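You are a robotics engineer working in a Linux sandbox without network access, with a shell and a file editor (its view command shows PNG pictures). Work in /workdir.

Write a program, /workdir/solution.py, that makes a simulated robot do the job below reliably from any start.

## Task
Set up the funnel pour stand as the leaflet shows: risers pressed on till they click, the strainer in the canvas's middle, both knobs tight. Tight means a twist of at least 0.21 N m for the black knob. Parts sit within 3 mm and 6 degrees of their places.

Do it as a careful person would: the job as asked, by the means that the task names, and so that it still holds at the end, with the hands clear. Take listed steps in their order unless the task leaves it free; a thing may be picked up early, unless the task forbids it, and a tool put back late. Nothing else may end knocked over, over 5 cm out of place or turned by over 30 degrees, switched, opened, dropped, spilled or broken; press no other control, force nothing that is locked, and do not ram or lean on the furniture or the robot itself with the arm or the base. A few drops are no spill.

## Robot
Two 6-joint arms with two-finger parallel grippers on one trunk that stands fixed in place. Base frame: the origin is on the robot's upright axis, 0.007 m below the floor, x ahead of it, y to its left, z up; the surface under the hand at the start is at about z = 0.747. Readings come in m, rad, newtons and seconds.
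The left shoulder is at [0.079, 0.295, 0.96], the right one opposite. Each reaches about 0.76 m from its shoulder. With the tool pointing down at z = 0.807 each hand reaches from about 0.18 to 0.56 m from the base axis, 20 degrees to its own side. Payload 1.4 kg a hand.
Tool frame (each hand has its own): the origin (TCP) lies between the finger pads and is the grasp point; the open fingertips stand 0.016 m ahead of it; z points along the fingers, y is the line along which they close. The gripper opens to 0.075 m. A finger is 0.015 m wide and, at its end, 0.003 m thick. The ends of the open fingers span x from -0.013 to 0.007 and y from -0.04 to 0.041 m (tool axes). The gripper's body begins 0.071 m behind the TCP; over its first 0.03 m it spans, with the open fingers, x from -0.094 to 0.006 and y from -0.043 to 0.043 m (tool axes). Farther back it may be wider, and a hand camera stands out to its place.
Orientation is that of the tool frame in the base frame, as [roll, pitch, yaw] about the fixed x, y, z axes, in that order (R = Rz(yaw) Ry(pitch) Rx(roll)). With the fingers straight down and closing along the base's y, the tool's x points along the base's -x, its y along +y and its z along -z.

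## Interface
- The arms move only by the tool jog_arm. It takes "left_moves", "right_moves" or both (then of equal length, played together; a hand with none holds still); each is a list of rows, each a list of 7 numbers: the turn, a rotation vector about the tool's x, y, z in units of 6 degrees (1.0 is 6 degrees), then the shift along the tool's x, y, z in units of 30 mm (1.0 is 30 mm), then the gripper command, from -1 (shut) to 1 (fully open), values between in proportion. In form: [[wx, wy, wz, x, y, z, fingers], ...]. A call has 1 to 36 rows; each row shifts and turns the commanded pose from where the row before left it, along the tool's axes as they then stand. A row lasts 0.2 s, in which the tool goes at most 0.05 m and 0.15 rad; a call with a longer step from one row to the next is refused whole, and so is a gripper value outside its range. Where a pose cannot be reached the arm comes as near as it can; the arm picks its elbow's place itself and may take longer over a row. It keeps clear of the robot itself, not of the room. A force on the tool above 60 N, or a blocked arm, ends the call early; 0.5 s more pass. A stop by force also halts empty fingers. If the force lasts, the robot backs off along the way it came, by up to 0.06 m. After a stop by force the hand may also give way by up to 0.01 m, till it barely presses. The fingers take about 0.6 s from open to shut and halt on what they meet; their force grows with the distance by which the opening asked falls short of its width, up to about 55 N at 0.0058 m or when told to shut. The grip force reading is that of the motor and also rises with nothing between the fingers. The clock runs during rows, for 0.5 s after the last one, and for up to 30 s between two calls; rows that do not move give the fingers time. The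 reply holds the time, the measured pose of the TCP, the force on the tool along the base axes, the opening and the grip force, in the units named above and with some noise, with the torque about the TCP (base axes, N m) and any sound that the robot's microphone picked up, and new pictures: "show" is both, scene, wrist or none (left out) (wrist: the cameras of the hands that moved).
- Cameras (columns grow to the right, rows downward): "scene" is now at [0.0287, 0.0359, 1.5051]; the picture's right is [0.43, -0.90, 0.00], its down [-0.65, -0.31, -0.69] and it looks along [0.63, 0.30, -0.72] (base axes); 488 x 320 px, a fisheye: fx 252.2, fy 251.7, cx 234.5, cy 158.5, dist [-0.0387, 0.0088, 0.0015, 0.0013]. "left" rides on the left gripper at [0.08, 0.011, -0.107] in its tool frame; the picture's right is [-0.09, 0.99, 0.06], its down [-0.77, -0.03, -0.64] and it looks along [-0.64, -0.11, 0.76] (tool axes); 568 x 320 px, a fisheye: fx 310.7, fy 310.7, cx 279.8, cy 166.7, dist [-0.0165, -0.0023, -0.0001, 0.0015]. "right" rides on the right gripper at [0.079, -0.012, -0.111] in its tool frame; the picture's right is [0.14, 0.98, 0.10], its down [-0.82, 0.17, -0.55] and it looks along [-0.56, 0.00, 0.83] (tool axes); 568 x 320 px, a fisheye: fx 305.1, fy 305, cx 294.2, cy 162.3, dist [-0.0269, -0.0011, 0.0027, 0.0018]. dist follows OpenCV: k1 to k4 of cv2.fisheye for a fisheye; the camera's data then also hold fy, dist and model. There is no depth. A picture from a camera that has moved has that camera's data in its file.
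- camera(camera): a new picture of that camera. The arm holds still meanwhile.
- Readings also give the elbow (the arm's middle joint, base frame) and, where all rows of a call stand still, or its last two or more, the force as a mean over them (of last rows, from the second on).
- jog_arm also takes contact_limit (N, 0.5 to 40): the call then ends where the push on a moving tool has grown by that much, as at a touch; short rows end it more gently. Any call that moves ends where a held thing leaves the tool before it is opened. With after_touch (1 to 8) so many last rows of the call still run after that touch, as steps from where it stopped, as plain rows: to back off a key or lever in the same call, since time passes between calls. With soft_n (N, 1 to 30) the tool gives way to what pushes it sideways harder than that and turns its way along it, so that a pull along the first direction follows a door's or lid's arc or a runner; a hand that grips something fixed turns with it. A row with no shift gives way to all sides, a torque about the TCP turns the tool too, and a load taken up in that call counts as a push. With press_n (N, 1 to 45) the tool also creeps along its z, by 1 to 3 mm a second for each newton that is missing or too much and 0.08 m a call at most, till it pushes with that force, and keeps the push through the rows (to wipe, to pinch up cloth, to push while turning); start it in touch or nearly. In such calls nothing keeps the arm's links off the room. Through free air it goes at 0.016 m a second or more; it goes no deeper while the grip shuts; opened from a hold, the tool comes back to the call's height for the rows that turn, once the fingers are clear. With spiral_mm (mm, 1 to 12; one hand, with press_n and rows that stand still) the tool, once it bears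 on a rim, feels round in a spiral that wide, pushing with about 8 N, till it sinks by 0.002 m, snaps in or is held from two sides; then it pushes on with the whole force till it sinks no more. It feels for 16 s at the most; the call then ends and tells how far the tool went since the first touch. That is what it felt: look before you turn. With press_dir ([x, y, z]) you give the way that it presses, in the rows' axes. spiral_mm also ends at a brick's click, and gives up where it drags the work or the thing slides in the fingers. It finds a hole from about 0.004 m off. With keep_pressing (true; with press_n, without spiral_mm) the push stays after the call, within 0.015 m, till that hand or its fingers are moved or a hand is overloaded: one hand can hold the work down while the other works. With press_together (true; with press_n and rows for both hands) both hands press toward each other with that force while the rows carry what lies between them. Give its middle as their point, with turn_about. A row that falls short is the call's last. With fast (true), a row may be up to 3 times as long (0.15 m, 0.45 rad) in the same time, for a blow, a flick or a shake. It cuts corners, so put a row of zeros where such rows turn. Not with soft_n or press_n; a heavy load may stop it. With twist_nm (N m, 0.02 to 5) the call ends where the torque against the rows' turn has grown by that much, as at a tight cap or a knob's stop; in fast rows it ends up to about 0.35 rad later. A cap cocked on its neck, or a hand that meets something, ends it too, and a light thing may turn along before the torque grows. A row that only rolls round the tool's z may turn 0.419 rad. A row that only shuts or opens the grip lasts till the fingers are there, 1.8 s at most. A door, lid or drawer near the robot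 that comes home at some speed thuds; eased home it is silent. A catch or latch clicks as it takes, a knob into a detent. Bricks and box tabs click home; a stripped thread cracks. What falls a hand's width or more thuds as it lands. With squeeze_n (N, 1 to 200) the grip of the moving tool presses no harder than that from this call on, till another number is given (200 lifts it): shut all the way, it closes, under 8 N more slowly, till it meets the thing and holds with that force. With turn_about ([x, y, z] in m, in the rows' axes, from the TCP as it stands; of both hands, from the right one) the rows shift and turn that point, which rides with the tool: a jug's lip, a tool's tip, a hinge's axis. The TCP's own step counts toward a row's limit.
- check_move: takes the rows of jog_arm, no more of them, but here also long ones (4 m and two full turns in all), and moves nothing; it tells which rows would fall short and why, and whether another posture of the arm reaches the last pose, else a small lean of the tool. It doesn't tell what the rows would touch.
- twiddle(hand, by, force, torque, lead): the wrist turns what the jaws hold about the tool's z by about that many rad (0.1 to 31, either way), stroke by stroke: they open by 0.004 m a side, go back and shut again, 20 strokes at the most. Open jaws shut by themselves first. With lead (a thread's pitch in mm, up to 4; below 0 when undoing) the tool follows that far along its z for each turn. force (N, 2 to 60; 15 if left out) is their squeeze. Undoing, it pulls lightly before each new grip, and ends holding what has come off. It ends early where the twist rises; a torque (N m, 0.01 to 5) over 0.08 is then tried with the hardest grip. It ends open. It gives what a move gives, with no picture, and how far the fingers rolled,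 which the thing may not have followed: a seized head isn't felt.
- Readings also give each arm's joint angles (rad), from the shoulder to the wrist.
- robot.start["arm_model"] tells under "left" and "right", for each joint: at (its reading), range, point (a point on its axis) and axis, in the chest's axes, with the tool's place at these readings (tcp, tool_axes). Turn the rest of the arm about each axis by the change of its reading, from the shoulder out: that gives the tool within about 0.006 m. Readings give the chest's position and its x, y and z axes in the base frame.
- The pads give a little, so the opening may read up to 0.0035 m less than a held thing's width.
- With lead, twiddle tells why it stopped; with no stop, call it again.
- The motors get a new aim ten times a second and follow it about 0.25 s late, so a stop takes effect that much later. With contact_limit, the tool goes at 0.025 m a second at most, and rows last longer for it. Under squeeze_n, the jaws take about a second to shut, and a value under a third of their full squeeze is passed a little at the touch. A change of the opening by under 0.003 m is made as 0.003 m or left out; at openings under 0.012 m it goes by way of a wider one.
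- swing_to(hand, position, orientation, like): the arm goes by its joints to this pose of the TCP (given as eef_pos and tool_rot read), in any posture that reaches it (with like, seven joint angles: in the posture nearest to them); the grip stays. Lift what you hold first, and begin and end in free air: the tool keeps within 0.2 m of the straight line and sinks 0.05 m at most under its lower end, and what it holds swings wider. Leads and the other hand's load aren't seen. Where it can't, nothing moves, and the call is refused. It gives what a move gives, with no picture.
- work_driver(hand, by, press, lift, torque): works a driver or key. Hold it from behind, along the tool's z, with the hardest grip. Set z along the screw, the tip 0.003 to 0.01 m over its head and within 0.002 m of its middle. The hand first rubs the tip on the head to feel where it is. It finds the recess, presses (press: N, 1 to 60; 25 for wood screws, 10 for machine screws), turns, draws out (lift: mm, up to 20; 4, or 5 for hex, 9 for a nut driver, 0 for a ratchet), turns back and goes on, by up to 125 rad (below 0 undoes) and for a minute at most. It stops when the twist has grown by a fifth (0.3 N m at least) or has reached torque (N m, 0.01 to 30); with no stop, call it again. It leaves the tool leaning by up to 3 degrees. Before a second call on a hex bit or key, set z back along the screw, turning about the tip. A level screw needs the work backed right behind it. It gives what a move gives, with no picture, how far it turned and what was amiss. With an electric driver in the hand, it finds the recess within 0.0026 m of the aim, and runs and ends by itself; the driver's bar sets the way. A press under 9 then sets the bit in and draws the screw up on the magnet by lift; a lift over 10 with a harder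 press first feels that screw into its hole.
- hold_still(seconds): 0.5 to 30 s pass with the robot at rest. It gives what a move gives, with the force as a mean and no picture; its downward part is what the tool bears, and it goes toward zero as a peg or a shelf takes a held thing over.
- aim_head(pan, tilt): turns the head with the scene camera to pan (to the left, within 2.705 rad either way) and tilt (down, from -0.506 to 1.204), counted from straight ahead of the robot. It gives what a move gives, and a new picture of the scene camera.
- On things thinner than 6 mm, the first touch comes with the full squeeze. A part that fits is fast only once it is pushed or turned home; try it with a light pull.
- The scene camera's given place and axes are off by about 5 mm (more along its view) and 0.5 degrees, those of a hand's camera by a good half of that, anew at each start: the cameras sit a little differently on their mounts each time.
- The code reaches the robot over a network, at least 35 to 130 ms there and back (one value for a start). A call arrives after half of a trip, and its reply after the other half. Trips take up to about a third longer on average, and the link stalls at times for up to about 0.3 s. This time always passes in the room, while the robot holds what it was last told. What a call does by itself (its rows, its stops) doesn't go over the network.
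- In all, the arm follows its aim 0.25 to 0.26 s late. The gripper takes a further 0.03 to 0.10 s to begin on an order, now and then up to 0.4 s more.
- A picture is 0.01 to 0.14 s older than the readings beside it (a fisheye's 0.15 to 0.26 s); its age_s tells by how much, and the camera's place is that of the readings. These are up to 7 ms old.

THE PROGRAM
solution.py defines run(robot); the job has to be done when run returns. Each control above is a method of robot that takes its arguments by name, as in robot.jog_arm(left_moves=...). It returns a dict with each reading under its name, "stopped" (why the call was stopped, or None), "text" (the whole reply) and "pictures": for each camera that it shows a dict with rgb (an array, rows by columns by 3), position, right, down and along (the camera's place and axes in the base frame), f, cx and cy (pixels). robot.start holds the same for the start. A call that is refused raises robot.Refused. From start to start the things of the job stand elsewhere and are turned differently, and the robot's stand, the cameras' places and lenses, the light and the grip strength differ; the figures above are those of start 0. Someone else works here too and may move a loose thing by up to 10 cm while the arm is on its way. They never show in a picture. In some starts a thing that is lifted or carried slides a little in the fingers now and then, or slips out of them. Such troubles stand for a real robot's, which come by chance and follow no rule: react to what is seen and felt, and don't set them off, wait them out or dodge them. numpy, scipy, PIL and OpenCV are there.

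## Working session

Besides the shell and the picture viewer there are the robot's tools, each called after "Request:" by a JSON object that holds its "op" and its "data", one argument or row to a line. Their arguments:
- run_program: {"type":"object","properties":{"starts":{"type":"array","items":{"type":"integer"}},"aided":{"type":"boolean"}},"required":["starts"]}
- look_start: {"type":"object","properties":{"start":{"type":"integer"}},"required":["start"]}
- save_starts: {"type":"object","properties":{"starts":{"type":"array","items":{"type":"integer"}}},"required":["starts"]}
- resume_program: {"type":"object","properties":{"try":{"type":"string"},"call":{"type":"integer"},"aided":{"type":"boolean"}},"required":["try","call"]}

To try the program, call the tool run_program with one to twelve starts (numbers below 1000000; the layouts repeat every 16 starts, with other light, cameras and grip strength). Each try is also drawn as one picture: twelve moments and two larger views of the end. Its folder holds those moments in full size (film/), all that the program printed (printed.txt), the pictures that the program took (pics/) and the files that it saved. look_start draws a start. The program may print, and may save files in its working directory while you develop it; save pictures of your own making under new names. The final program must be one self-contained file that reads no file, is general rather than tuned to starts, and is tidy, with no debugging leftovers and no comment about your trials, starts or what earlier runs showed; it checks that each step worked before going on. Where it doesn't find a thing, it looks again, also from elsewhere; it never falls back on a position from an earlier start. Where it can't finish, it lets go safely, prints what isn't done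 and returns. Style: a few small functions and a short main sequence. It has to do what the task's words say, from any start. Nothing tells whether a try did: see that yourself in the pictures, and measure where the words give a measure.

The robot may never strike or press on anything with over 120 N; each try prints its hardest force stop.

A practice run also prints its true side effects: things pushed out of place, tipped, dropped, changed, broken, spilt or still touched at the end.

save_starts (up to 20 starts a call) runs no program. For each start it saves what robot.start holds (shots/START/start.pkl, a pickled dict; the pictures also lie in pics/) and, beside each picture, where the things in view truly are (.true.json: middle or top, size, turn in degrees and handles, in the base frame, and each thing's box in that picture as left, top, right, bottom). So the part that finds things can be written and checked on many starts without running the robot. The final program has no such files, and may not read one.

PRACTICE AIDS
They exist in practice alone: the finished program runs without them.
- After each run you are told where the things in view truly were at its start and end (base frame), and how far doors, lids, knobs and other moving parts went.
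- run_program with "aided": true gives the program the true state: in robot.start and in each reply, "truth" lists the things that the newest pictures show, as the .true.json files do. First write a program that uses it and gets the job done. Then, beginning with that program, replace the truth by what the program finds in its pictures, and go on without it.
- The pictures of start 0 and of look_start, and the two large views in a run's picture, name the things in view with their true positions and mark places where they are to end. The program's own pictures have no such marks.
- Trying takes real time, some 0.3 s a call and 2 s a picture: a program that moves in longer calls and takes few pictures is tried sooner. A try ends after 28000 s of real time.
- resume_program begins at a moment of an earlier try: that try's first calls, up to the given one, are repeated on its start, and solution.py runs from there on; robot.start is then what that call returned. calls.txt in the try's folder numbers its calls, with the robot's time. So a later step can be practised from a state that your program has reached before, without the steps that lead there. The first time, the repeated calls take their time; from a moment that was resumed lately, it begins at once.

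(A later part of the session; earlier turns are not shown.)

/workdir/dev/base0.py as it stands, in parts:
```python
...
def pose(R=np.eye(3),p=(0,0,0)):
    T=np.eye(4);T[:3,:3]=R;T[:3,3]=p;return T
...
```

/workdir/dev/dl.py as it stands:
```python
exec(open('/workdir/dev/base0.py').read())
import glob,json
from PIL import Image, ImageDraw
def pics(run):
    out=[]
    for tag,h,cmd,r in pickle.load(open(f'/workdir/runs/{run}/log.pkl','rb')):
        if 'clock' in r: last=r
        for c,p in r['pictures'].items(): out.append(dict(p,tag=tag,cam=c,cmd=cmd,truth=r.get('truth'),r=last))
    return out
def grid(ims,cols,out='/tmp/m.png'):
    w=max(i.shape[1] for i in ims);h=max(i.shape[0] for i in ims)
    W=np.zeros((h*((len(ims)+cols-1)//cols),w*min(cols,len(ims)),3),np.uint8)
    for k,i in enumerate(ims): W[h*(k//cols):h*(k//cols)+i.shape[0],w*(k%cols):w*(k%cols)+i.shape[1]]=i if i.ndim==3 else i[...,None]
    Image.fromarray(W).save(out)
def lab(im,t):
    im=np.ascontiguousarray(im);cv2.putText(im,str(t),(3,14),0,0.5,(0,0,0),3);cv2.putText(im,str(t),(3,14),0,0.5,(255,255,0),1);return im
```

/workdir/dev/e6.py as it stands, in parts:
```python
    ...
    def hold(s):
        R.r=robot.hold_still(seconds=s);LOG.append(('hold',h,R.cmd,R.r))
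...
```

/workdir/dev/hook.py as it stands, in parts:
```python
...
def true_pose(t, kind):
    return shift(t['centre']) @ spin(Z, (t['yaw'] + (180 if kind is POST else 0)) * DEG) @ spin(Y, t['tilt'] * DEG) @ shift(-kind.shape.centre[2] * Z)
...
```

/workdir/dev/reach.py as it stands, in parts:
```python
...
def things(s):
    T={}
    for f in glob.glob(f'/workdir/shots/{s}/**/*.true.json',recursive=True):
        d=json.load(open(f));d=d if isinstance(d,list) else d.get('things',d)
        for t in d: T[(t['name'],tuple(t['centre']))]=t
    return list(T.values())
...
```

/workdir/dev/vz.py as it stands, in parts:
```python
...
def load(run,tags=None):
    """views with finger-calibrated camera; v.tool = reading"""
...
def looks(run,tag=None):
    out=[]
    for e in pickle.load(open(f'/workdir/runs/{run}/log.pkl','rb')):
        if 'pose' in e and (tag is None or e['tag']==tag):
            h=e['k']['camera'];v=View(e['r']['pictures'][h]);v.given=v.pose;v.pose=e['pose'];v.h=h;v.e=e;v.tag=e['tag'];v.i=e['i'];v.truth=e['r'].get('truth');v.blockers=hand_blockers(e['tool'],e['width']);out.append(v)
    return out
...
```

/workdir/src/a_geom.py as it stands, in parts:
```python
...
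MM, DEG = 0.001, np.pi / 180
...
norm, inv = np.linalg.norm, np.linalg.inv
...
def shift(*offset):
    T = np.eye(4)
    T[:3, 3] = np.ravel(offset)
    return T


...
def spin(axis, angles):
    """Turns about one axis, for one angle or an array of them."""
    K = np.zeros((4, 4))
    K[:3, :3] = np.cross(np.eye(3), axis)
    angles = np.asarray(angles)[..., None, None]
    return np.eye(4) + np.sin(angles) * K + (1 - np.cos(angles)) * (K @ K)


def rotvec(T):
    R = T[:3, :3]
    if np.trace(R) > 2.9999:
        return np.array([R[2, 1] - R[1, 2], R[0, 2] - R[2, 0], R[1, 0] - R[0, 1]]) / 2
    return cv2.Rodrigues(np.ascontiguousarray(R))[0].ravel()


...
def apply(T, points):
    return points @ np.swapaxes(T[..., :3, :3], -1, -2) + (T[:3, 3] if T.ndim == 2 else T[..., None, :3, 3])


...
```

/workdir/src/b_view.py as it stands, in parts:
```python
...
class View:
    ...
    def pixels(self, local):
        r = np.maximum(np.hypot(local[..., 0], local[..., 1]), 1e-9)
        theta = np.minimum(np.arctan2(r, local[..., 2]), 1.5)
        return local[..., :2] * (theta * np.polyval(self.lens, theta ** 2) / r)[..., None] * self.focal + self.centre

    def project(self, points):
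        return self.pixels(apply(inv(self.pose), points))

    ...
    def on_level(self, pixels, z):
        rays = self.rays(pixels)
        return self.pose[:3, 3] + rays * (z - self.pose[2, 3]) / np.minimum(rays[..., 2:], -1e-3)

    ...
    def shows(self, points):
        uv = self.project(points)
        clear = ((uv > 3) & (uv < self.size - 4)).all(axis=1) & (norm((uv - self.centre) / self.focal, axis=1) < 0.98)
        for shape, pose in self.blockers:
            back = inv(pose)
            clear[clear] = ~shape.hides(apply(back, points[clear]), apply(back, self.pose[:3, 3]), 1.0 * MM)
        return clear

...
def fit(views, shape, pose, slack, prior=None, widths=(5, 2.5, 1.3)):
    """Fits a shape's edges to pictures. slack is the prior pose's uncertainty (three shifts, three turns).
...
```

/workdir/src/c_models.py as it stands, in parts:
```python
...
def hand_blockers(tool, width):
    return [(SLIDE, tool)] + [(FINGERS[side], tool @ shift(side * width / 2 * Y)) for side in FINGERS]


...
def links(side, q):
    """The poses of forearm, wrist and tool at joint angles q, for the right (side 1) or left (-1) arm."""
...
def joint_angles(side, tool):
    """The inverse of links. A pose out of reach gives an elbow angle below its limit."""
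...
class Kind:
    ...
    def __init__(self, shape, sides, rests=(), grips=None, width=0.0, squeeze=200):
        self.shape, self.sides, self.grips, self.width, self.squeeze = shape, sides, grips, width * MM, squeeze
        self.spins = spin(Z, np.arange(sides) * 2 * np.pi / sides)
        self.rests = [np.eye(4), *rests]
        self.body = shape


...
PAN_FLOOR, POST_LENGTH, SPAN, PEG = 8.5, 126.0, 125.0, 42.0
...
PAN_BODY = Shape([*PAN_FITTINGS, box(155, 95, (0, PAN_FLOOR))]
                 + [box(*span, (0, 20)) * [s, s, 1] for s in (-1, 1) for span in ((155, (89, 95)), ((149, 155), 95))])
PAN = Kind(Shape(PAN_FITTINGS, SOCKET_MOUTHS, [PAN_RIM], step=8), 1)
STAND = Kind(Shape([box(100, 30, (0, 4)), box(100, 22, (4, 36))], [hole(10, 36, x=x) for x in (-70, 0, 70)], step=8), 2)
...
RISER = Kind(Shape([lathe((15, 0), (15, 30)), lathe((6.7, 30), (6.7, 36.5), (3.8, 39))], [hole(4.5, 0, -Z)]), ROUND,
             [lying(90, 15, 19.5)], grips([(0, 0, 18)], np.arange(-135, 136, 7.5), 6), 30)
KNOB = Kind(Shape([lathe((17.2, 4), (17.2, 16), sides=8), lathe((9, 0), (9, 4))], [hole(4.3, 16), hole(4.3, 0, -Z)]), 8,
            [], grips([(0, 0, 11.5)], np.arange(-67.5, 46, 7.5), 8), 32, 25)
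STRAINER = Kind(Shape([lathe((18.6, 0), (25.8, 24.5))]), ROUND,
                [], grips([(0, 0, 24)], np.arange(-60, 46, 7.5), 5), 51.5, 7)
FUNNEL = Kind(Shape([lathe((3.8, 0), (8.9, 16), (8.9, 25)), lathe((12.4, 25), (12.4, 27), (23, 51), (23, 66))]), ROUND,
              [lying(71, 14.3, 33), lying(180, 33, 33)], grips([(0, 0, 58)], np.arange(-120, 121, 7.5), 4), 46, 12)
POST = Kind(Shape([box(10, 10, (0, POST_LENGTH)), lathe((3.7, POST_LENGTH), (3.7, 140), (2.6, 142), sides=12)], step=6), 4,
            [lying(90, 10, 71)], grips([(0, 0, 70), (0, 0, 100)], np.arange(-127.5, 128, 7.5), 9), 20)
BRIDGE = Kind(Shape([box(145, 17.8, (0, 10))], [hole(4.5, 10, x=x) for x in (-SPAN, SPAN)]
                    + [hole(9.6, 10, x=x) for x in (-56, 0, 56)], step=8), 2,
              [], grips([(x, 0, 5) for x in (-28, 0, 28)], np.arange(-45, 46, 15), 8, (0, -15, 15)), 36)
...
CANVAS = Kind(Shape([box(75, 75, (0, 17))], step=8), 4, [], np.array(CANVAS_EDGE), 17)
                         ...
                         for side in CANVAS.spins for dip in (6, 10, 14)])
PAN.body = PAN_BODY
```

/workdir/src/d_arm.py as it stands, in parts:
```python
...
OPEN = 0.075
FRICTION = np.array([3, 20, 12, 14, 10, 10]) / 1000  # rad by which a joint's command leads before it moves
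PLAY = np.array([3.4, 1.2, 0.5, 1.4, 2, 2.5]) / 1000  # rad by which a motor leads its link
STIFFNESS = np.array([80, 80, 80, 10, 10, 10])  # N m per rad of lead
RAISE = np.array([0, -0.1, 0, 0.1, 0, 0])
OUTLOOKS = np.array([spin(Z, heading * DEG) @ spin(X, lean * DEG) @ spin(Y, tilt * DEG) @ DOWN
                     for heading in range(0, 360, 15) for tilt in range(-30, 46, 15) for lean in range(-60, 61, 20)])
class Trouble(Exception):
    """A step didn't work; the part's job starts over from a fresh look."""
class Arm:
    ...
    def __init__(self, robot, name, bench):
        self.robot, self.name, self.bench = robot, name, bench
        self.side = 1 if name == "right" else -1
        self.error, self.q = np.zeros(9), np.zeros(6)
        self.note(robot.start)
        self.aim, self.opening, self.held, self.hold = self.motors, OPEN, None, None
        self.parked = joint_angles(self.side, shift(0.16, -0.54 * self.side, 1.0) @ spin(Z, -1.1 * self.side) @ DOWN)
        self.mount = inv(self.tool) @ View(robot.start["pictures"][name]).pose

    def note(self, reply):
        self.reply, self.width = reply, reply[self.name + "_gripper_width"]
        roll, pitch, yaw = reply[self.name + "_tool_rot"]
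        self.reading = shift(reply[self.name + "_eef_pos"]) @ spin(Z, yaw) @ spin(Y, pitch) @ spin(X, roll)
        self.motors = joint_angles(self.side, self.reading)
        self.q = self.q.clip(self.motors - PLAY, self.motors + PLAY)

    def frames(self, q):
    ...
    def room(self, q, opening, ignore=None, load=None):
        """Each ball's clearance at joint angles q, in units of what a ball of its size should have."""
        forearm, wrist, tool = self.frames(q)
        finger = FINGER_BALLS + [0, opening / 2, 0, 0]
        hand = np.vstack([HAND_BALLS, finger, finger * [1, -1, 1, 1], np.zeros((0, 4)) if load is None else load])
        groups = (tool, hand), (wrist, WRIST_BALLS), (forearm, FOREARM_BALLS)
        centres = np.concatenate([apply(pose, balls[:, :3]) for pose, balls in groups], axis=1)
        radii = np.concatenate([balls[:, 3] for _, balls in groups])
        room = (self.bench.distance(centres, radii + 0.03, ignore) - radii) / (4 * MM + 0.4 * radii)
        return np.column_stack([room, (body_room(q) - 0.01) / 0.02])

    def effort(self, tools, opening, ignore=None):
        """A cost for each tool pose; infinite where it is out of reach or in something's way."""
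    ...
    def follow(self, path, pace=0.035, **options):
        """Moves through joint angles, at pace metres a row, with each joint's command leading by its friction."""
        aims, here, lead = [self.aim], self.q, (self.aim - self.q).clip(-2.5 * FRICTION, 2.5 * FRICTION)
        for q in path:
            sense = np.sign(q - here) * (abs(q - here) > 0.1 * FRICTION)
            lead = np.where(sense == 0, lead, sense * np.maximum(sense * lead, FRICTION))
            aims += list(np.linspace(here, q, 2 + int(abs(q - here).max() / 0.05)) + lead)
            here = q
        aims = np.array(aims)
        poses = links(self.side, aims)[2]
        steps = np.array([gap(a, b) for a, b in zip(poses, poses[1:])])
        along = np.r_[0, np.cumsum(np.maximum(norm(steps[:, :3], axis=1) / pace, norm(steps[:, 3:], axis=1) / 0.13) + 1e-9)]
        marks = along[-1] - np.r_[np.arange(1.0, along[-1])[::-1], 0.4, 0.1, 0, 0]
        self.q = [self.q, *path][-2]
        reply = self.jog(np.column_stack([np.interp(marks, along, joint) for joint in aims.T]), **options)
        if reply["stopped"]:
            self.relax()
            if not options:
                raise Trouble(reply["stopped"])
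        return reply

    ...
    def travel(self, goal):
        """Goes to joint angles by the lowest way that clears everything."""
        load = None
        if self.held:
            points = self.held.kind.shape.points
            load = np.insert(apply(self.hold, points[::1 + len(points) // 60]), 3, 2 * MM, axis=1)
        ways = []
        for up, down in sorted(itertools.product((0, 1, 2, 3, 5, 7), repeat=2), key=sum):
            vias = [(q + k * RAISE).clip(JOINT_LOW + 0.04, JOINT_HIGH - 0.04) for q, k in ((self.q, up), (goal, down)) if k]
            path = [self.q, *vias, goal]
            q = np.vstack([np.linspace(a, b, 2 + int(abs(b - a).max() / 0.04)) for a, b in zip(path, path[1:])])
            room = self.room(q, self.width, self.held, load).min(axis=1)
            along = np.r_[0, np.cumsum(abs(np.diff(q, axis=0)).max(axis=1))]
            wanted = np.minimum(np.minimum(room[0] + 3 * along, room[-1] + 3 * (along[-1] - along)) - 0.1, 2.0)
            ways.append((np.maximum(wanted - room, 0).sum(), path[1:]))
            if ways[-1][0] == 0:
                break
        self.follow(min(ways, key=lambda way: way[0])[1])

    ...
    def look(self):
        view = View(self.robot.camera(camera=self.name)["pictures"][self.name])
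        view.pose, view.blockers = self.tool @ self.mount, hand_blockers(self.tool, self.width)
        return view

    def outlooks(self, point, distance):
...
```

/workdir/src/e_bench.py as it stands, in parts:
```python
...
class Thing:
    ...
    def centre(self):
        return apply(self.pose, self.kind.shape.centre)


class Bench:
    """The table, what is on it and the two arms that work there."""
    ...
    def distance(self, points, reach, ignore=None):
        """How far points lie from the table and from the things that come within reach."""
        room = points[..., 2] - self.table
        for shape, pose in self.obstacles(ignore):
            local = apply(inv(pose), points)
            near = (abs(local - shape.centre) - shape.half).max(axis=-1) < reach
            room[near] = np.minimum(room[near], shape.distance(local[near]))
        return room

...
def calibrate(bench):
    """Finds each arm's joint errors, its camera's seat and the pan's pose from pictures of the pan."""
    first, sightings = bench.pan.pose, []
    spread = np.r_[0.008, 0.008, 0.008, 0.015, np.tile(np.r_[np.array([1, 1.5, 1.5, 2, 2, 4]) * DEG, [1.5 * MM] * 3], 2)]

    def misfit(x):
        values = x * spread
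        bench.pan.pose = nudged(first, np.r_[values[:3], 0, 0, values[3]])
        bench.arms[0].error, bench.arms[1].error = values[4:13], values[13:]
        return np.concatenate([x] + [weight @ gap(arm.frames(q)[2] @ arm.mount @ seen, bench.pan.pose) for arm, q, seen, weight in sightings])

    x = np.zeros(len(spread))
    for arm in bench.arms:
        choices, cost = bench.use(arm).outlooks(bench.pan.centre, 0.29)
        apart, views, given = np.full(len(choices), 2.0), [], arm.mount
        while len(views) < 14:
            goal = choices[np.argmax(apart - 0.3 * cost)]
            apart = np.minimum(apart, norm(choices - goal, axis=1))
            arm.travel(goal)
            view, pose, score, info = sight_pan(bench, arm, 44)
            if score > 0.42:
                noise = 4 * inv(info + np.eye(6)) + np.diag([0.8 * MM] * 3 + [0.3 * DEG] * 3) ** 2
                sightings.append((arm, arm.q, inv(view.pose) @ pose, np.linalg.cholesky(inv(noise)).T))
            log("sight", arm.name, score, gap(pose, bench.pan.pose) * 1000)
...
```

Request:
{"op": "run_program", "data": {
  "starts": [0,16],
  "aided": true
}}

```text
start 0: the program ran to its end; ended at 181 s after 284 calls; force stops 0; side effects: none; picture: runs/017_start0/film.png
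truly, at the start (base frame, m): drip pan middle [0.502, 0.194, 0.764], turned -89.0 degrees; primed canvas middle [0.49, 0.463, 0.792], turned 92.0 degrees; pink strainer middle [0.385, -0.297, 0.759], turned 6.0 degrees; square post middle [0.297, 0.467, 0.757], turned 98.0 degrees; square post middle [0.368, 0.439, 0.757], turned 109.0 degrees; oak bridge middle [0.304, 0.207, 0.766], turned 100.0 degrees; purple funnel middle [0.641, -0.045, 0.78], turned 94.0 degrees; white funnel middle [0.32, -0.197, 0.78], turned -167.0 degrees; teal funnel middle [0.494, -0.073, 0.761], turned 157.0 degrees; yellow riser middle [0.426, -0.023, 0.762], turned 141.0 degrees; yellow riser middle [0.395, -0.203, 0.762], turned 76.0 degrees; yellow riser middle [0.287, -0.062, 0.762], turned -94.0 degrees; yellow riser middle [0.487, -0.209, 0.762], turned -49.0 degrees; black knob middle [0.3, 0.02, 0.755], turned -145.0 degrees; black knob middle [0.346, -0.016, 0.755], turned 168.0 degrees; wooden trestle middle [0.304, 0.207, 0.754], turned -90.0 degrees
truly, at the end (base frame, m): drip pan middle [0.502, 0.194, 0.764], turned -89.0 degrees; primed canvas middle [0.49, 0.463, 0.792], turned 92.0 degrees; pink strainer middle [0.385, -0.297, 0.759], turned 6.0 degrees; square post middle [0.297, 0.467, 0.757], turned 98.0 degrees; square post middle [0.368, 0.439, 0.757], turned 109.0 degrees; oak bridge middle [0.304, 0.207, 0.766], turned 100.0 degrees; purple funnel middle [0.641, -0.045, 0.78], turned 94.0 degrees; white funnel middle [0.32, -0.197, 0.78], turned -167.0 degrees; teal funnel middle [0.494, -0.073, 0.761], turned 157.0 degrees; yellow riser middle [0.426, -0.023, 0.762], turned 141.0 degrees; yellow riser middle [0.395, -0.203, 0.762], turned 76.0 degrees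; yellow riser middle [0.287, -0.062, 0.762], turned -94.0 degrees; yellow riser middle [0.487, -0.209, 0.762], turned -49.0 degrees; black knob middle [0.3, 0.02, 0.755], turned -145.0 degrees; black knob middle [0.346, -0.016, 0.755], turned 168.0 degrees; funnel stand middle [0.577, -0.124, 0.765], turned -70.0 degrees

start 16: the program ran to its end; ended at 182 s after 283 calls; force stops 0; side effects: none; picture: runs/017_start16/film.png
truly, at the start (base frame, m): drip pan middle [0.502, 0.194, 0.764], turned -89.0 degrees; primed canvas middle [0.49, 0.463, 0.792], turned 92.0 degrees; pink strainer middle [0.385, -0.297, 0.759], turned 6.0 degrees; square post middle [0.297, 0.467, 0.757], turned 98.0 degrees; square post middle [0.368, 0.439, 0.757], turned 109.0 degrees; oak bridge middle [0.304, 0.207, 0.766], turned 100.0 degrees; purple funnel middle [0.641, -0.045, 0.78], turned 94.0 degrees; white funnel middle [0.32, -0.197, 0.78], turned -167.0 degrees; teal funnel middle [0.493, -0.074, 0.761], turned 157.0 degrees; yellow riser middle [0.426, -0.023, 0.762], turned 141.0 degrees; yellow riser middle [0.395, -0.203, 0.762], turned 76.0 degrees; yellow riser middle [0.287, -0.062, 0.762], turned -94.0 degrees; yellow riser middle [0.486, -0.21, 0.762], turned -49.0 degrees; black knob middle [0.3, 0.02, 0.755], turned -145.0 degrees; black knob middle [0.346, -0.016, 0.755], turned 168.0 degrees; wooden trestle middle [0.304, 0.207, 0.754], turned -90.0 degrees
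truly, at the end (base frame, m): drip pan middle [0.502, 0.194, 0.764], turned -89.0 degrees; primed canvas middle [0.49, 0.463, 0.792], turned 92.0 degrees; pink strainer middle [0.385, -0.297, 0.759], turned 6.0 degrees; square post middle [0.297, 0.467, 0.757], turned 98.0 degrees; square post middle [0.368, 0.439, 0.757], turned 109.0 degrees; oak bridge middle [0.304, 0.207, 0.766], turned 100.0 degrees; purple funnel middle [0.641, -0.045, 0.78], turned 94.0 degrees; white funnel middle [0.32, -0.197, 0.78], turned -167.0 degrees; teal funnel middle [0.493, -0.074, 0.761], turned 157.0 degrees; yellow riser middle [0.426, -0.023, 0.762], turned 141.0 degrees; yellow riser middle [0.395, -0.203, 0.762], turned 76.0 degrees; yellow riser middle [0.287, -0.062, 0.762], turned -94.0 degrees; yellow riser middle [0.486, -0.21, 0.762], turned -49.0 degrees; black knob middle [0.3, 0.02, 0.755], turned -145.0 degrees; black knob middle [0.346, -0.016, 0.755], turned 168.0 degrees; funnel stand middle [0.577, -0.124, 0.765], turned -70.0 degrees
```

```bash
cd /workdir && grep -h push runs/017_start*/log.txt | tr -s ' '; cat > dev/hyst.py <<'E'
exec(open('/workdir/dev/vz.py').read())
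np.set_printoptions(precision=1,suppress=True,linewidth=200)
def plot(series,w=380,h=260,title=''):
    im=np.full((h,w,3),255,np.uint8);A=np.vstack(series);lo,hi=A.min(0),A.max(0)
    f=lambda p:((p-lo)/(hi-lo)*[w-30,-(h-40)]+[15,h-15]).astype(int)
    for x in range(-60,61,5):
        cv2.line(im,tuple(f(np.array([x,lo[1]])).tolist()),tuple(f(np.array([x,hi[1]])).tolist()),(225,)*3 if x else (150,)*3)
        cv2.line(im,tuple(f(np.array([lo[0],x])).tolist()),tuple(f(np.array([hi[0],x])).tolist()),(225,)*3 if x else (150,)*3)
    for s,c in zip(series,[(255,0,0),(0,0,255),(0,150,0)]):
        cv2.polylines(im,[f(s)],False,c,1,cv2.LINE_AA)
        for p in f(s): cv2.circle(im,tuple(p.tolist()),2,c,-1)
    return lab(im,title)
if __name__=='__main__':
  ims=[]
  for run in ('017_start0','017_start16'):
    for j in range(6):
        V=looks(run,j);g=[cv2.cvtColor(v.rgb.astype(np.uint8),cv2.COLOR_RGB2GRAY) for v in V]
        k=5;v0=V[k];p=cv2.goodFeaturesToTrack(g[k],300,0.01,6)[:,0];P=v0.on_level(p,0.755);m=v0.shows(P);p,P=p[m],P[m]
        mot=np.array([joint_angles(1,v.given@inv(v.e['mount']))[j] for v in V]);aim=np.array([v.e['aim'][j] for v in V])
        q=v0.e['q'];fl=(v0.pixels(apply(inv(links(1,q+1e-3*np.eye(6)[j])[2]@v0.e['mount']),P))-v0.project(P))
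        D=np.array([((cv2.calcOpticalFlowPyrLK(g[k],x,p,None)[0]-p)*fl).sum(1)/(fl**2).sum(1) for x in g])
        good=np.ptp(D,axis=0)>0.3*np.percentile(np.ptp(D,axis=0),60);t=np.median(D[:,good],axis=1)
        c=(mot.max()+mot.min())/2
        ims.append(plot([np.c_[aim-c,mot-c]*1e3,np.c_[(aim-c)*1e3,t-(t.max()+t.min())/2]],title=f'{run} q{j}'))
  grid(ims,3)
E
python3 dev/hyst.py
```

```text
 160.2 #271 push 5 [ 1.23 1.86 -38.73 14.01 -6.11 8.78] [ -0.37 24.62 8.82 -18.67 9.22 -3.35] [0.83, 0.31, 6.17] [-0.04, -0.1, 0.02]
 163.3 #273 push 10 [ 0.95 1.71 -38.87 13.64 -5.38 8.77] [ 0.61 46.13 18.56 -35.32 20.12 -2.68] [4.2, 1.77, 9.65] [0.04, 0.05, -0.02]
 166.4 #275 push 20 [ 1. 1.14 -39.3 10.52 -6.33 8.75] [ -1.91 87.83 38.89 -70.58 38.31 -3.77] [3.07, 1.1, 18.4] [0.08, 0.03, -0.01]
 169.5 #277 push 30 [ -1.47 -0.15 -41.21 7.04 0.43 8.73] [ -0.29 129.93 52.87 -106.03 58.85 -2.36] [2.86, 1.01, 27.29] [0.06, 0.02, -0.03]
 172.7 #279 push 40 [ -3.26 -1.42 -45.6 1.31 7.65 8.71] [ -2.1 161.89 69.61 -146. 77.72 -4. ] [3.76, 1.82, 35.78] [0.05, 0.06, -0.06]
 175.8 #281 push 20 [ 0.48 0.54 -40.6 8.95 -7.17 8.75] [ -1.89 88.34 32.75 -74.44 37.37 -2.66] [2.93, 0.77, 20.03] [0.0, -0.01, -0.04]
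 178.9 #283 push 0 [ 1.44 1.45 -38.4 13.71 -11.61 8.78] [-1.4 7.31 -7.16 4.96 -0.79 -2.06] [5.03, 1.21, 1.83] [0.0, -0.04, 0.0]
 161.9 #270 push 5 [ 0.21 0.49 -38.37 2.47 -2.93 3.55] [ 0.19 21.92 10.97 -19.82 9.4 0.19] [0.92, 0.06, 4.8] [0.03, 0.01, -0.01]
 165.1 #272 push 10 [ 0.21 0.5 -38.43 2.43 -2.85 3.55] [ 1.07 42.58 21.56 -38.2 18.55 1.01] [1.91, 1.03, 8.49] [0.01, 0.01, 0.0]
 168.2 #274 push 20 [ 0.06 0.02 -39.2 0.33 -3.35 3.54] [ -3.29 85.64 39.6 -72.57 36.72 0.55] [2.81, 1.45, 18.53] [-0.02, -0.02, -0.02]
 171.3 #276 push 30 [ -1.11 -0.91 -40.71 -3.65 0.59 3.55] [ -1.79 126.33 58.15 -111.17 54.27 0.21] [0.18, 0.26, 27.36] [0.15, -0.06, -0.03]
 174.4 #278 push 40 [ -4.12 -2.61 -45.5 -10.69 12.65 3.57] [ -1.27 157.65 74.3 -153.29 72.38 -0.55] [2.55, 1.69, 35.25] [0.04, -0.09, -0.01]
 177.6 #280 push 20 [ -0.09 -0.5 -40.33 -2.54 -2.98 3.54] [ 0.04 84. 37.91 -82.93 35.08 1.03] [2.29, 1.13, 19.18] [0.06, -0.16, -0.03]
 180.7 #282 push 0 [ 0.32 0.27 -38.5 1.69 -4.65 3.54] [ 0.29 1.97 -1.23 0.74 0.51 0.34] [2.36, 1.21, 1.66] [-0.06, -0.1, -0.01]
```

View /tmp/m.png

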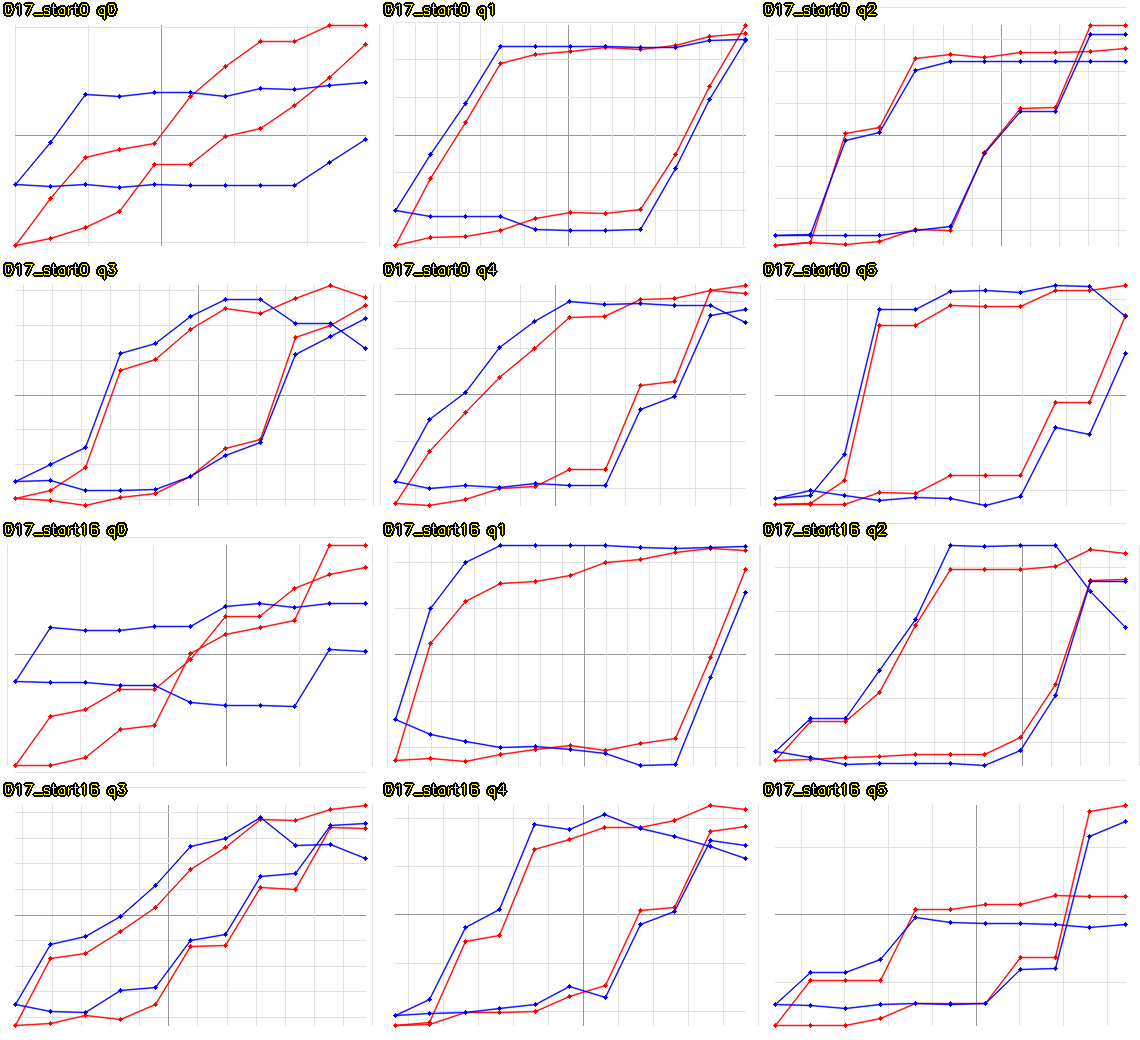

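```bash
cd /workdir && sed -i 's|ims.append(plot(\[np.c_\[aim-c.*|d=mot*1e3-t;ims.append(plot([np.c_[(aim-mot)*1e3,d-(d.max()+d.min())/2][1:]],300,170,title=f"q{j} {np.ptp(d[1:]):.1f}"))|; s/grid(ims,3)/grid(ims,3)/' dev/hyst.py && python3 dev/hyst.py
```

```text
(no output)
```

View /tmp/m.png

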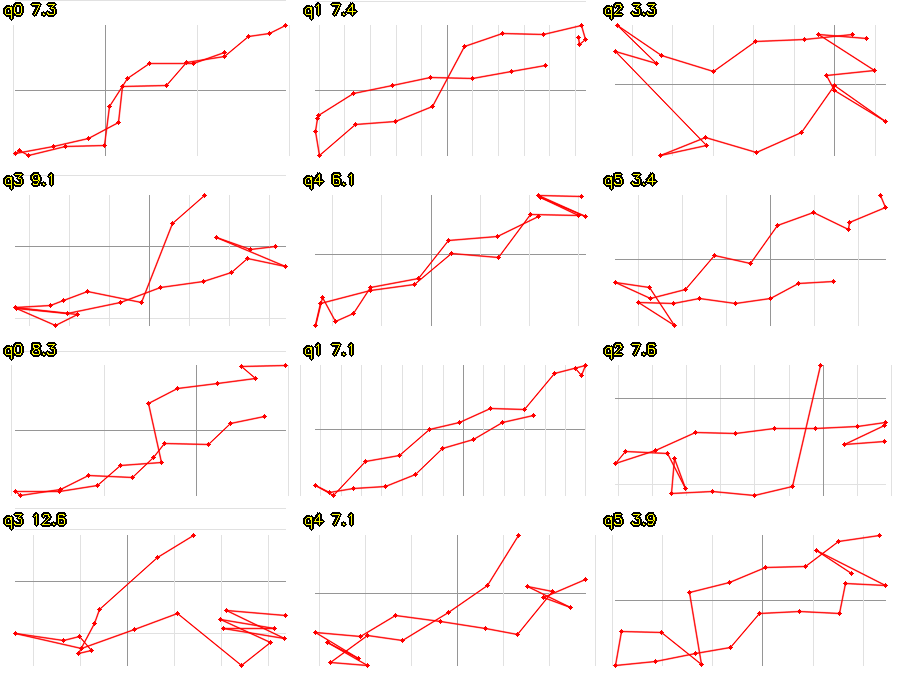

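```bash
cd /workdir && python3 - <<'E'
p='src/d_arm.py';s=open(p).read()
s=s.replace("FRICTION = np.array([3, 20, 12, 14, 10, 10])","FRICTION = np.array([7, 24, 13, 9, 9, 9])")
s=s.replace("PLAY = np.array([3.4, 1.2, 0.5, 1.4, 2, 2.5])","PLAY = np.array([3.5, 1.8, 0.6, 1.6, 2.2, 2])")
s=s.replace('''        self.error, self.q = np.zeros(9), np.zeros(6)
''','''        self.error, self.aim = np.zeros(9), np.zeros(6)
''')
s=s.replace('''        self.q = self.q.clip(self.motors - PLAY, self.motors + PLAY)
''','''        self.q = self.motors - PLAY * np.tanh(2 * (self.aim - self.motors) / FRICTION)
''')
s=s.replace('''        self.q = [self.q, *path][-2]
''','')
s=s.replace('''        room = (self.bench.distance(centres, radii + 0.03, ignore) - radii) / (4 * MM + 0.4 * radii)
''','''        distance = np.minimum(self.bench.distance(centres, 2 * radii + 0.01, ignore), centres[..., 2] - self.bench.table)
        room = (distance - radii) / (3 * MM + 0.4 * radii)
''')
s=s.replace('''        view.pose, view.blockers = self.tool @ self.mount, hand_blockers(self.tool, self.width)
        return view
''','''        if self.held:
            view.pose, view.blockers = self.mount, hand_blockers(np.eye(4), self.width)
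            self.hold, score, _ = fit([view], self.held.kind.shape, self.hold, IN_HAND)
            self.held.pose = self.tool @ self.hold
            log("hold", score, self.hold[:3, 3] * 1000, rotvec(self.hold) / DEG)
        view.pose, view.blockers = self.tool @ self.mount, hand_blockers(self.tool, self.width)
        return view
''')
s=s.replace('''OUTLOOKS =''','''IN_HAND = [2 * MM, 0.7 * MM, 2 * MM, 0.015, 0.06, 0.015]
OUTLOOKS =''')
open(p,'w').write(s)

p='src/e_bench.py';s=open(p).read()
s=s.replace('''        """How far points lie from the table and from the things that come within reach."""
        room = points[..., 2] - self.table
''','''        """How far points lie from the nearest thing, up to reach."""
        room = np.full(points.shape[:-1], reach)
''')
s=s.replace("spread = np.r_[0.008, 0.008, 0.008, 0.015, np.tile(np.r_[np.array([1, 1.5, 1.5, 2, 2, 4]) * DEG, [1.5 * MM] * 3], 2)]","spread = np.r_[0.006, 0.006, 0.006, 0.008, np.tile([0.015, 0.015, 0.012, 0.05, 0.03, 0.06, 0.008, 0.008, 0.008], 2)]")
s=s.replace("while len(views) < 14:","while len(views) < 8 and sum(s[0] is arm for s in sightings) < 5:")
open(p,'w').write(s)

p='src/c_models.py';s=open(p).read()
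s=s.replace('''        self.rests = [np.eye(4), *rests]
''','''        self.rests = [np.eye(4), *rests]
        self.drops = self.spins
''')
s=s.replace('''PAN.body = PAN_BODY''','''RISER.drops = np.array([side @ shift(abs(tilt) * 0.25 * MM * Z) @ spin(Y, tilt * DEG)
                        for side in RISER.spins for tilt in (0, -15, 15, -22.5, 22.5)])
PAN.body = PAN_BODY''')
open(p,'w').write(s)
E
cat > src/f_plan.py <<'E'


# ---------------------------------------------------------------- choosing how to hold and pass a part

BACK, LIFT = 0.04, 0.04
PASS_COST = 6.0


def handholds(arm, thing, poses, turns, upright=2.0):
    """For each pose and each of the thing's grips: the lowest cost over its turns, and that tool pose."""
    kind = thing.kind
    tools = poses[:, None, None] @ turns[:, None] @ kind.grips
    cost = upright * (1 + tools[..., 2, 2]) + 8 * tools[..., 2, 1] ** 2 + 40 * (1 - turns[:, None, 2, 2])
    cost[tools[..., 2, 2] > 0.01] = np.inf
    for moved in tools, tools @ shift(-BACK * Z), shift(LIFT * Z) @ tools:
        fine = np.isfinite(cost)
        cost[fine] += arm.effort(moved[fine], min(kind.width + 0.016, OPEN), thing) * (1 if moved is tools else 0.4)
    best = cost.argmin(axis=1)
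    return cost.min(axis=1), np.take_along_axis(tools, best[:, None, :, None, None], axis=1)[:, 0]


def free_spots(bench, thing):
    """Resting poses for a thing on clear parts of the table, well apart."""
    spots = np.insert(bench.top, 2, bench.table + 0.01, axis=1)
    room = bench.distance(spots, thing.kind.shape.radius + 0.05, thing) - thing.kind.shape.radius
    worth = np.where(room > 0.012, room - 0.1 * abs(spots[:, 0] - 0.4) - 0.03 * abs(spots[:, 1]), -np.inf)
    chosen = []
    while len(chosen) < 12 and np.isfinite(worth.max()):
        chosen.append(spots[worth.argmax()] - 0.01 * Z)
        worth[norm(spots - chosen[-1], axis=1) < 0.07] = -np.inf
    ways = [turned @ rest for rest in thing.kind.rests[1:2] for turned in spin(Z, np.arange(0, 360, 30) * DEG)]
    if thing.kind not in (FUNNEL, POST):
        ways.append(np.eye(4))
    return np.array([shift(spot) @ way for spot in chosen for way in ways])


def plan(bench, thing, goal):
    """The first leg of the easiest way to the goal: arm, grasp, the thing's next pose and whether that is the goal."""
    def both(poses, turns, **options):
        return [np.stack(x, axis=1) for x in zip(*(handholds(arm, thing, poses, turns, **options) for arm in bench.arms))]

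    kind = thing.kind
    (take,), (grasps,) = both(thing.pose[None], kind.spins)
    put, tools = both(goal[None], kind.spins, upright=60.0 if kind is RISER else 2.0)
    if (take + put).min() > take.min() + put.min() + PASS_COST and kind not in (BRIDGE, CANVAS):
        spots = free_spots(bench, thing)
        retake, (drop, drop_tools) = both(spots, kind.spins)[0], both(spots, kind.drops)
        tools = np.concatenate([tools, drop_tools])
        for _ in range(3):
            onward = (retake + put.min(axis=0)).min(axis=(1, 2), keepdims=True)
            put = np.concatenate([put[:1], drop + onward + PASS_COST])
    spot, arm, grip = np.unravel_index((take + put).argmin(), put.shape)
    log("plan", thing.name, "take", take.min(axis=1), "put", put[0].min(axis=1), "total", (take + put).min(), "spot", spot, "arm", arm, "grip", grip,
        take[arm, grip], grasps[arm, grip][:3, 2], tools[spot, arm, grip][:3, 2], tools[spot, arm, grip][:3, 3])
    if not np.isfinite((take + put).min()):
        raise Trouble("no hand can bring the %s to its place" % thing.name)
    return bench.arms[arm], grasps[arm, grip], tools[spot, arm, grip] @ inv(grasps[arm, grip]) @ thing.pose, spot == 0
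E
cat > dev/sim.py <<'E'
__name__='x'
exec(open('/workdir/dev/reach.py').read())
import time
np.set_printoptions(precision=2,suppress=True,linewidth=220)
KINDS = {'drip pan': PAN, 'primed canvas': CANVAS, 'pink strainer': STRAINER, 'square post': POST, 'oak bridge': BRIDGE, 'purple funnel': FUNNEL, 'white funnel': FUNNEL, 'teal funnel': FUNNEL, 'yellow riser': RISER, 'black knob': KNOB, 'funnel stand': STAND}
class Fake:
    def __init__(s,k): s.start=pickle.load(open(f'/workdir/shots/{k}/start.pkl','rb'))
def mkbench(s):
    b=Bench(Fake(s))
    for t in things(s):
        if t['name'] in KINDS:
            th=b.pan if t['name']=='drip pan' else Thing(t['name'],KINDS[t['name']]);th.pose=true_pose(t,th.kind)
            if th is not b.pan:b.things.append(th)
    b.table=b.pan.pose[2,3]
    H=ConvexHull([t.centre[:2] for t in b.things]);g=np.mgrid[.2:.7:.02,-.6:.6:.02].reshape(2,-1).T
    b.top=g[(g@H.equations[:,:2].T+H.equations[:,2]).max(1)<0]
    return b
SEATS=[(RISER,(x*PEG,y*PEG,8.5)) for y in (1,-1) for x in (-1,1)]+[(CANVAS,(0,0,33.5)),(STRAINER,(0,0,50.5)),(POST,(125,0,8.5)),(POST,(-125,0,8.5)),(BRIDGE,(0,0,134.5)),(KNOB,(-125,0,144.5)),(KNOB,(125,0,144.5))]+[(FUNNEL,(x,0,119)) for x in (-56,0,56)]
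def log(*a):
    global LAST;LAST=a
import sys
for s in map(int,sys.argv[1:]):
    b=mkbench(s);o=f'{s}:';t0=time.time()
    for kind,p in SEATS:
        c=[t for t in b.things if t.kind is kind and not t.placed]
        if not c:o+=' -';continue
        th=c[0];goal=b.pan.pose@shift(np.array(p)*MM);o+=' '+th.name.split()[1][:2]+':'
        for k in range(5):
            try: arm,grasp,nxt,last=plan(b,th,goal)
            except Trouble: o+=f'FAIL{LAST[3]}{LAST[5]}';break
            o+=arm.name[0].upper()+('%.0f'%LAST[7]);th.pose=nxt
            if not last and kind is RISER and nxt[2,2]>.8: th.pose=shift(*nxt[:2,3],b.table)
            if last:o+='/%d'%(np.arccos(-LAST[16][2])/DEG+.5);break
        th.pose=goal;th.placed=True
    print(o,'%.0fs'%(time.time()-t0),flush=True)
E
(python3 dev/sim.py 0 1 2 3 4 5 6 7 > /tmp/a.txt 2>&1 &  python3 dev/sim.py 8 9 10 11 12 13 14 15 > /tmp/b.txt 2>&1; wait); cat /tmp/a.txt /tmp/b.txt
```

```text
0: ri:L8L0/0 ri:R8L0/0 ri:R11L0/0 ri:R11L0/0 ca:FAIL[  inf 10.44][inf inf] st:R1/45 po:L2/68 po:L2/68 br:L0/15 kn:L0/8 kn:L1/23 fu:L2/53 fu:L0/23 fu:L1/37 62s
1: ri:FAIL[inf inf][0.62 0.  ] ri:R10R0/0 ri:R9R0/0 ri:R11R0/0 ca:FAIL[10.9   9.98][inf inf] st:R0/0 po:FAIL[inf inf][0.   0.41] po:L2/68 br:L0/15 kn:R1/38 kn:R0/8 fu:R0/23 fu:R0/23 fu:R0/15 43s
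2: ri:R15L4/15 ri:FAIL[inf inf][12.4   0.55] ri:R21R13/38 ri:R21L13/38 ca:FAIL[  inf 10.52][inf inf] st:R1/38 po:L2/68 po:L8L2/68 br:L2/33 kn:R2/38 kn:L1/30 fu:R1/45 fu:R2/53 fu:L1/45 44s
3: ri:R14R8L0/0 ri:R9R0/0 ri:R15R8R0/0 ri:R8R0/0 ca:FAIL[  inf 11.14][inf inf] st:R0/8 po:L2/60 po:L2/68 br:L0/0 kn:R6L0/0 kn:R0/15 fu:R1/30 fu:L1/37 fu:R0/15 97s
4: ri:R8R0/0 ri:R8L0/0 ri:FAIL[inf inf][ 3.22 12.4 ] ri:R17L8/30 ca:FAIL[ inf 10.2][inf inf] st:R0/23 po:L2/68 po:L2/68 br:R1/30 kn:R0/15 kn:R2/45 fu:R0/23 fu:R1/30 fu:R1/45 44s
5: ri:R8L0/0 ri:FAIL[inf inf][0.51 0.  ] ri:FAIL[inf inf][0. 0.] ri:R10R0/0 ca:FAIL[10.25 10.03][inf inf] st:R0/8 po:L10L2/68 po:L2/75 br:L0/15 kn:L0/0 kn:FAIL[inf inf][0.07 0.41] fu:R1/30 fu:L1/15 fu:R0/23 43s
6: ri:R14R8L0/0 ri:R10L0/0 ri:R10L0/0 ri:FAIL[inf inf][12.75  0.  ] ca:FAIL[  inf 10.36][inf inf] st:L0/0 po:L2/68 po:L2/68 br:L1/15 kn:L1/30 kn:R8L1/23 fu:L0/23 fu:L0/15 fu:L0/15 77s
7: ri:R18R8/30 ri:R17R8/30 ri:FAIL[inf inf][0.06 1.93] ri:R8R0/0 ca:FAIL[  inf 10.09][inf inf] st:R0/23 po:R10R2/68 po:L2/68 br:L1/45 kn:FAIL[inf inf][0.93 0.27] kn:R1/23 fu:R1/38 fu:R2/60 fu:R1/30 39s
8: ri:R14R5/23 ri:R13R2/15 ri:R14R8R0/0 ri:R14R8R0/0 ca:FAIL[  inf 10.03][inf inf] st:R0/8 po:R3/45 po:L2/68 br:R1/15 kn:R2/38 kn:R2/30 fu:R1/30 fu:R0/23 fu:R0/23 84s
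9: ri:R19R13L5/23 ri:FAIL[inf inf][12.4 12.4] ri:R14L0/0 ri:R13R2/15 ca:FAIL[  inf 10.01][inf inf] st:R1/30 po:L2/68 po:L2/68 br:L1/30 kn:R9L1/15 kn:R2/30 fu:R1/45 fu:R1/45 fu:R1/45 57s
10: ri:R20L13L5/23 ri:R22R13/38 ri:R11L0/0 ri:R12R2/8 ca:FAIL[10.22 10.23][inf inf] st:R1/38 po:L2/68 po:L2/68 br:L1/45 kn:R7L1/23 kn:FAIL[inf inf][0.76 1.29] fu:R1/45 fu:R1/45 fu:R1/45 75s
11: ri:R14R8L0/0 ri:R14R8L0/0 ri:R8L0/0 ri:R8R0/0 ca:FAIL[  inf 10.84][inf inf] st:R1/30 po:L2/68 po:L2/68 br:L1/15 kn:L0/15 kn:R0/8 fu:R1/38 fu:R0/23 fu:R0/23 90s
12: ri:R18R8/30 ri:R13R5/23 ri:R12R0/0 ri:R15R8R0/0 ca:FAIL[12.48 10.26][inf inf] st:R1/45 po:L2/83 po:L2/68 br:R1/21 kn:R2/45 kn:R1/23 fu:R1/38 fu:R1/30 fu:R1/30 63s
13: ri:R8R0/0 ri:R8R0/0 ri:R11R0/0 ri:R9L0/0 ca:FAIL[inf inf][inf inf] st:R0/8 po:FAIL[inf inf][0.41 0.  ] po:L4/68 br:L0/15 kn:R0/8 kn:L0/15 fu:R0/15 fu:R0/23 fu:R1/30 72s
14: ri:R17R8R0/0 ri:R8R0/0 ri:FAIL[inf inf][0.   0.39] ri:R9L0/0 ca:FAIL[inf inf][inf inf] st:R0/8 po:L2/68 po:L2/68 br:L0/15 kn:R1/23 kn:R2/45 fu:R1/30 fu:R0/23 fu:L1/30 61s
15: ri:R8L0/0 ri:R10L0/0 ri:FAIL[inf inf][4.57 0.  ] ri:R8R0/0 ca:FAIL[12.52 10.51][inf inf] st:R1/38 po:L3/75 po:L2/68 br:L0/15 kn:L2/38 kn:R0/15 fu:R1/45 fu:R1/30 fu:R0/23 42s
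```

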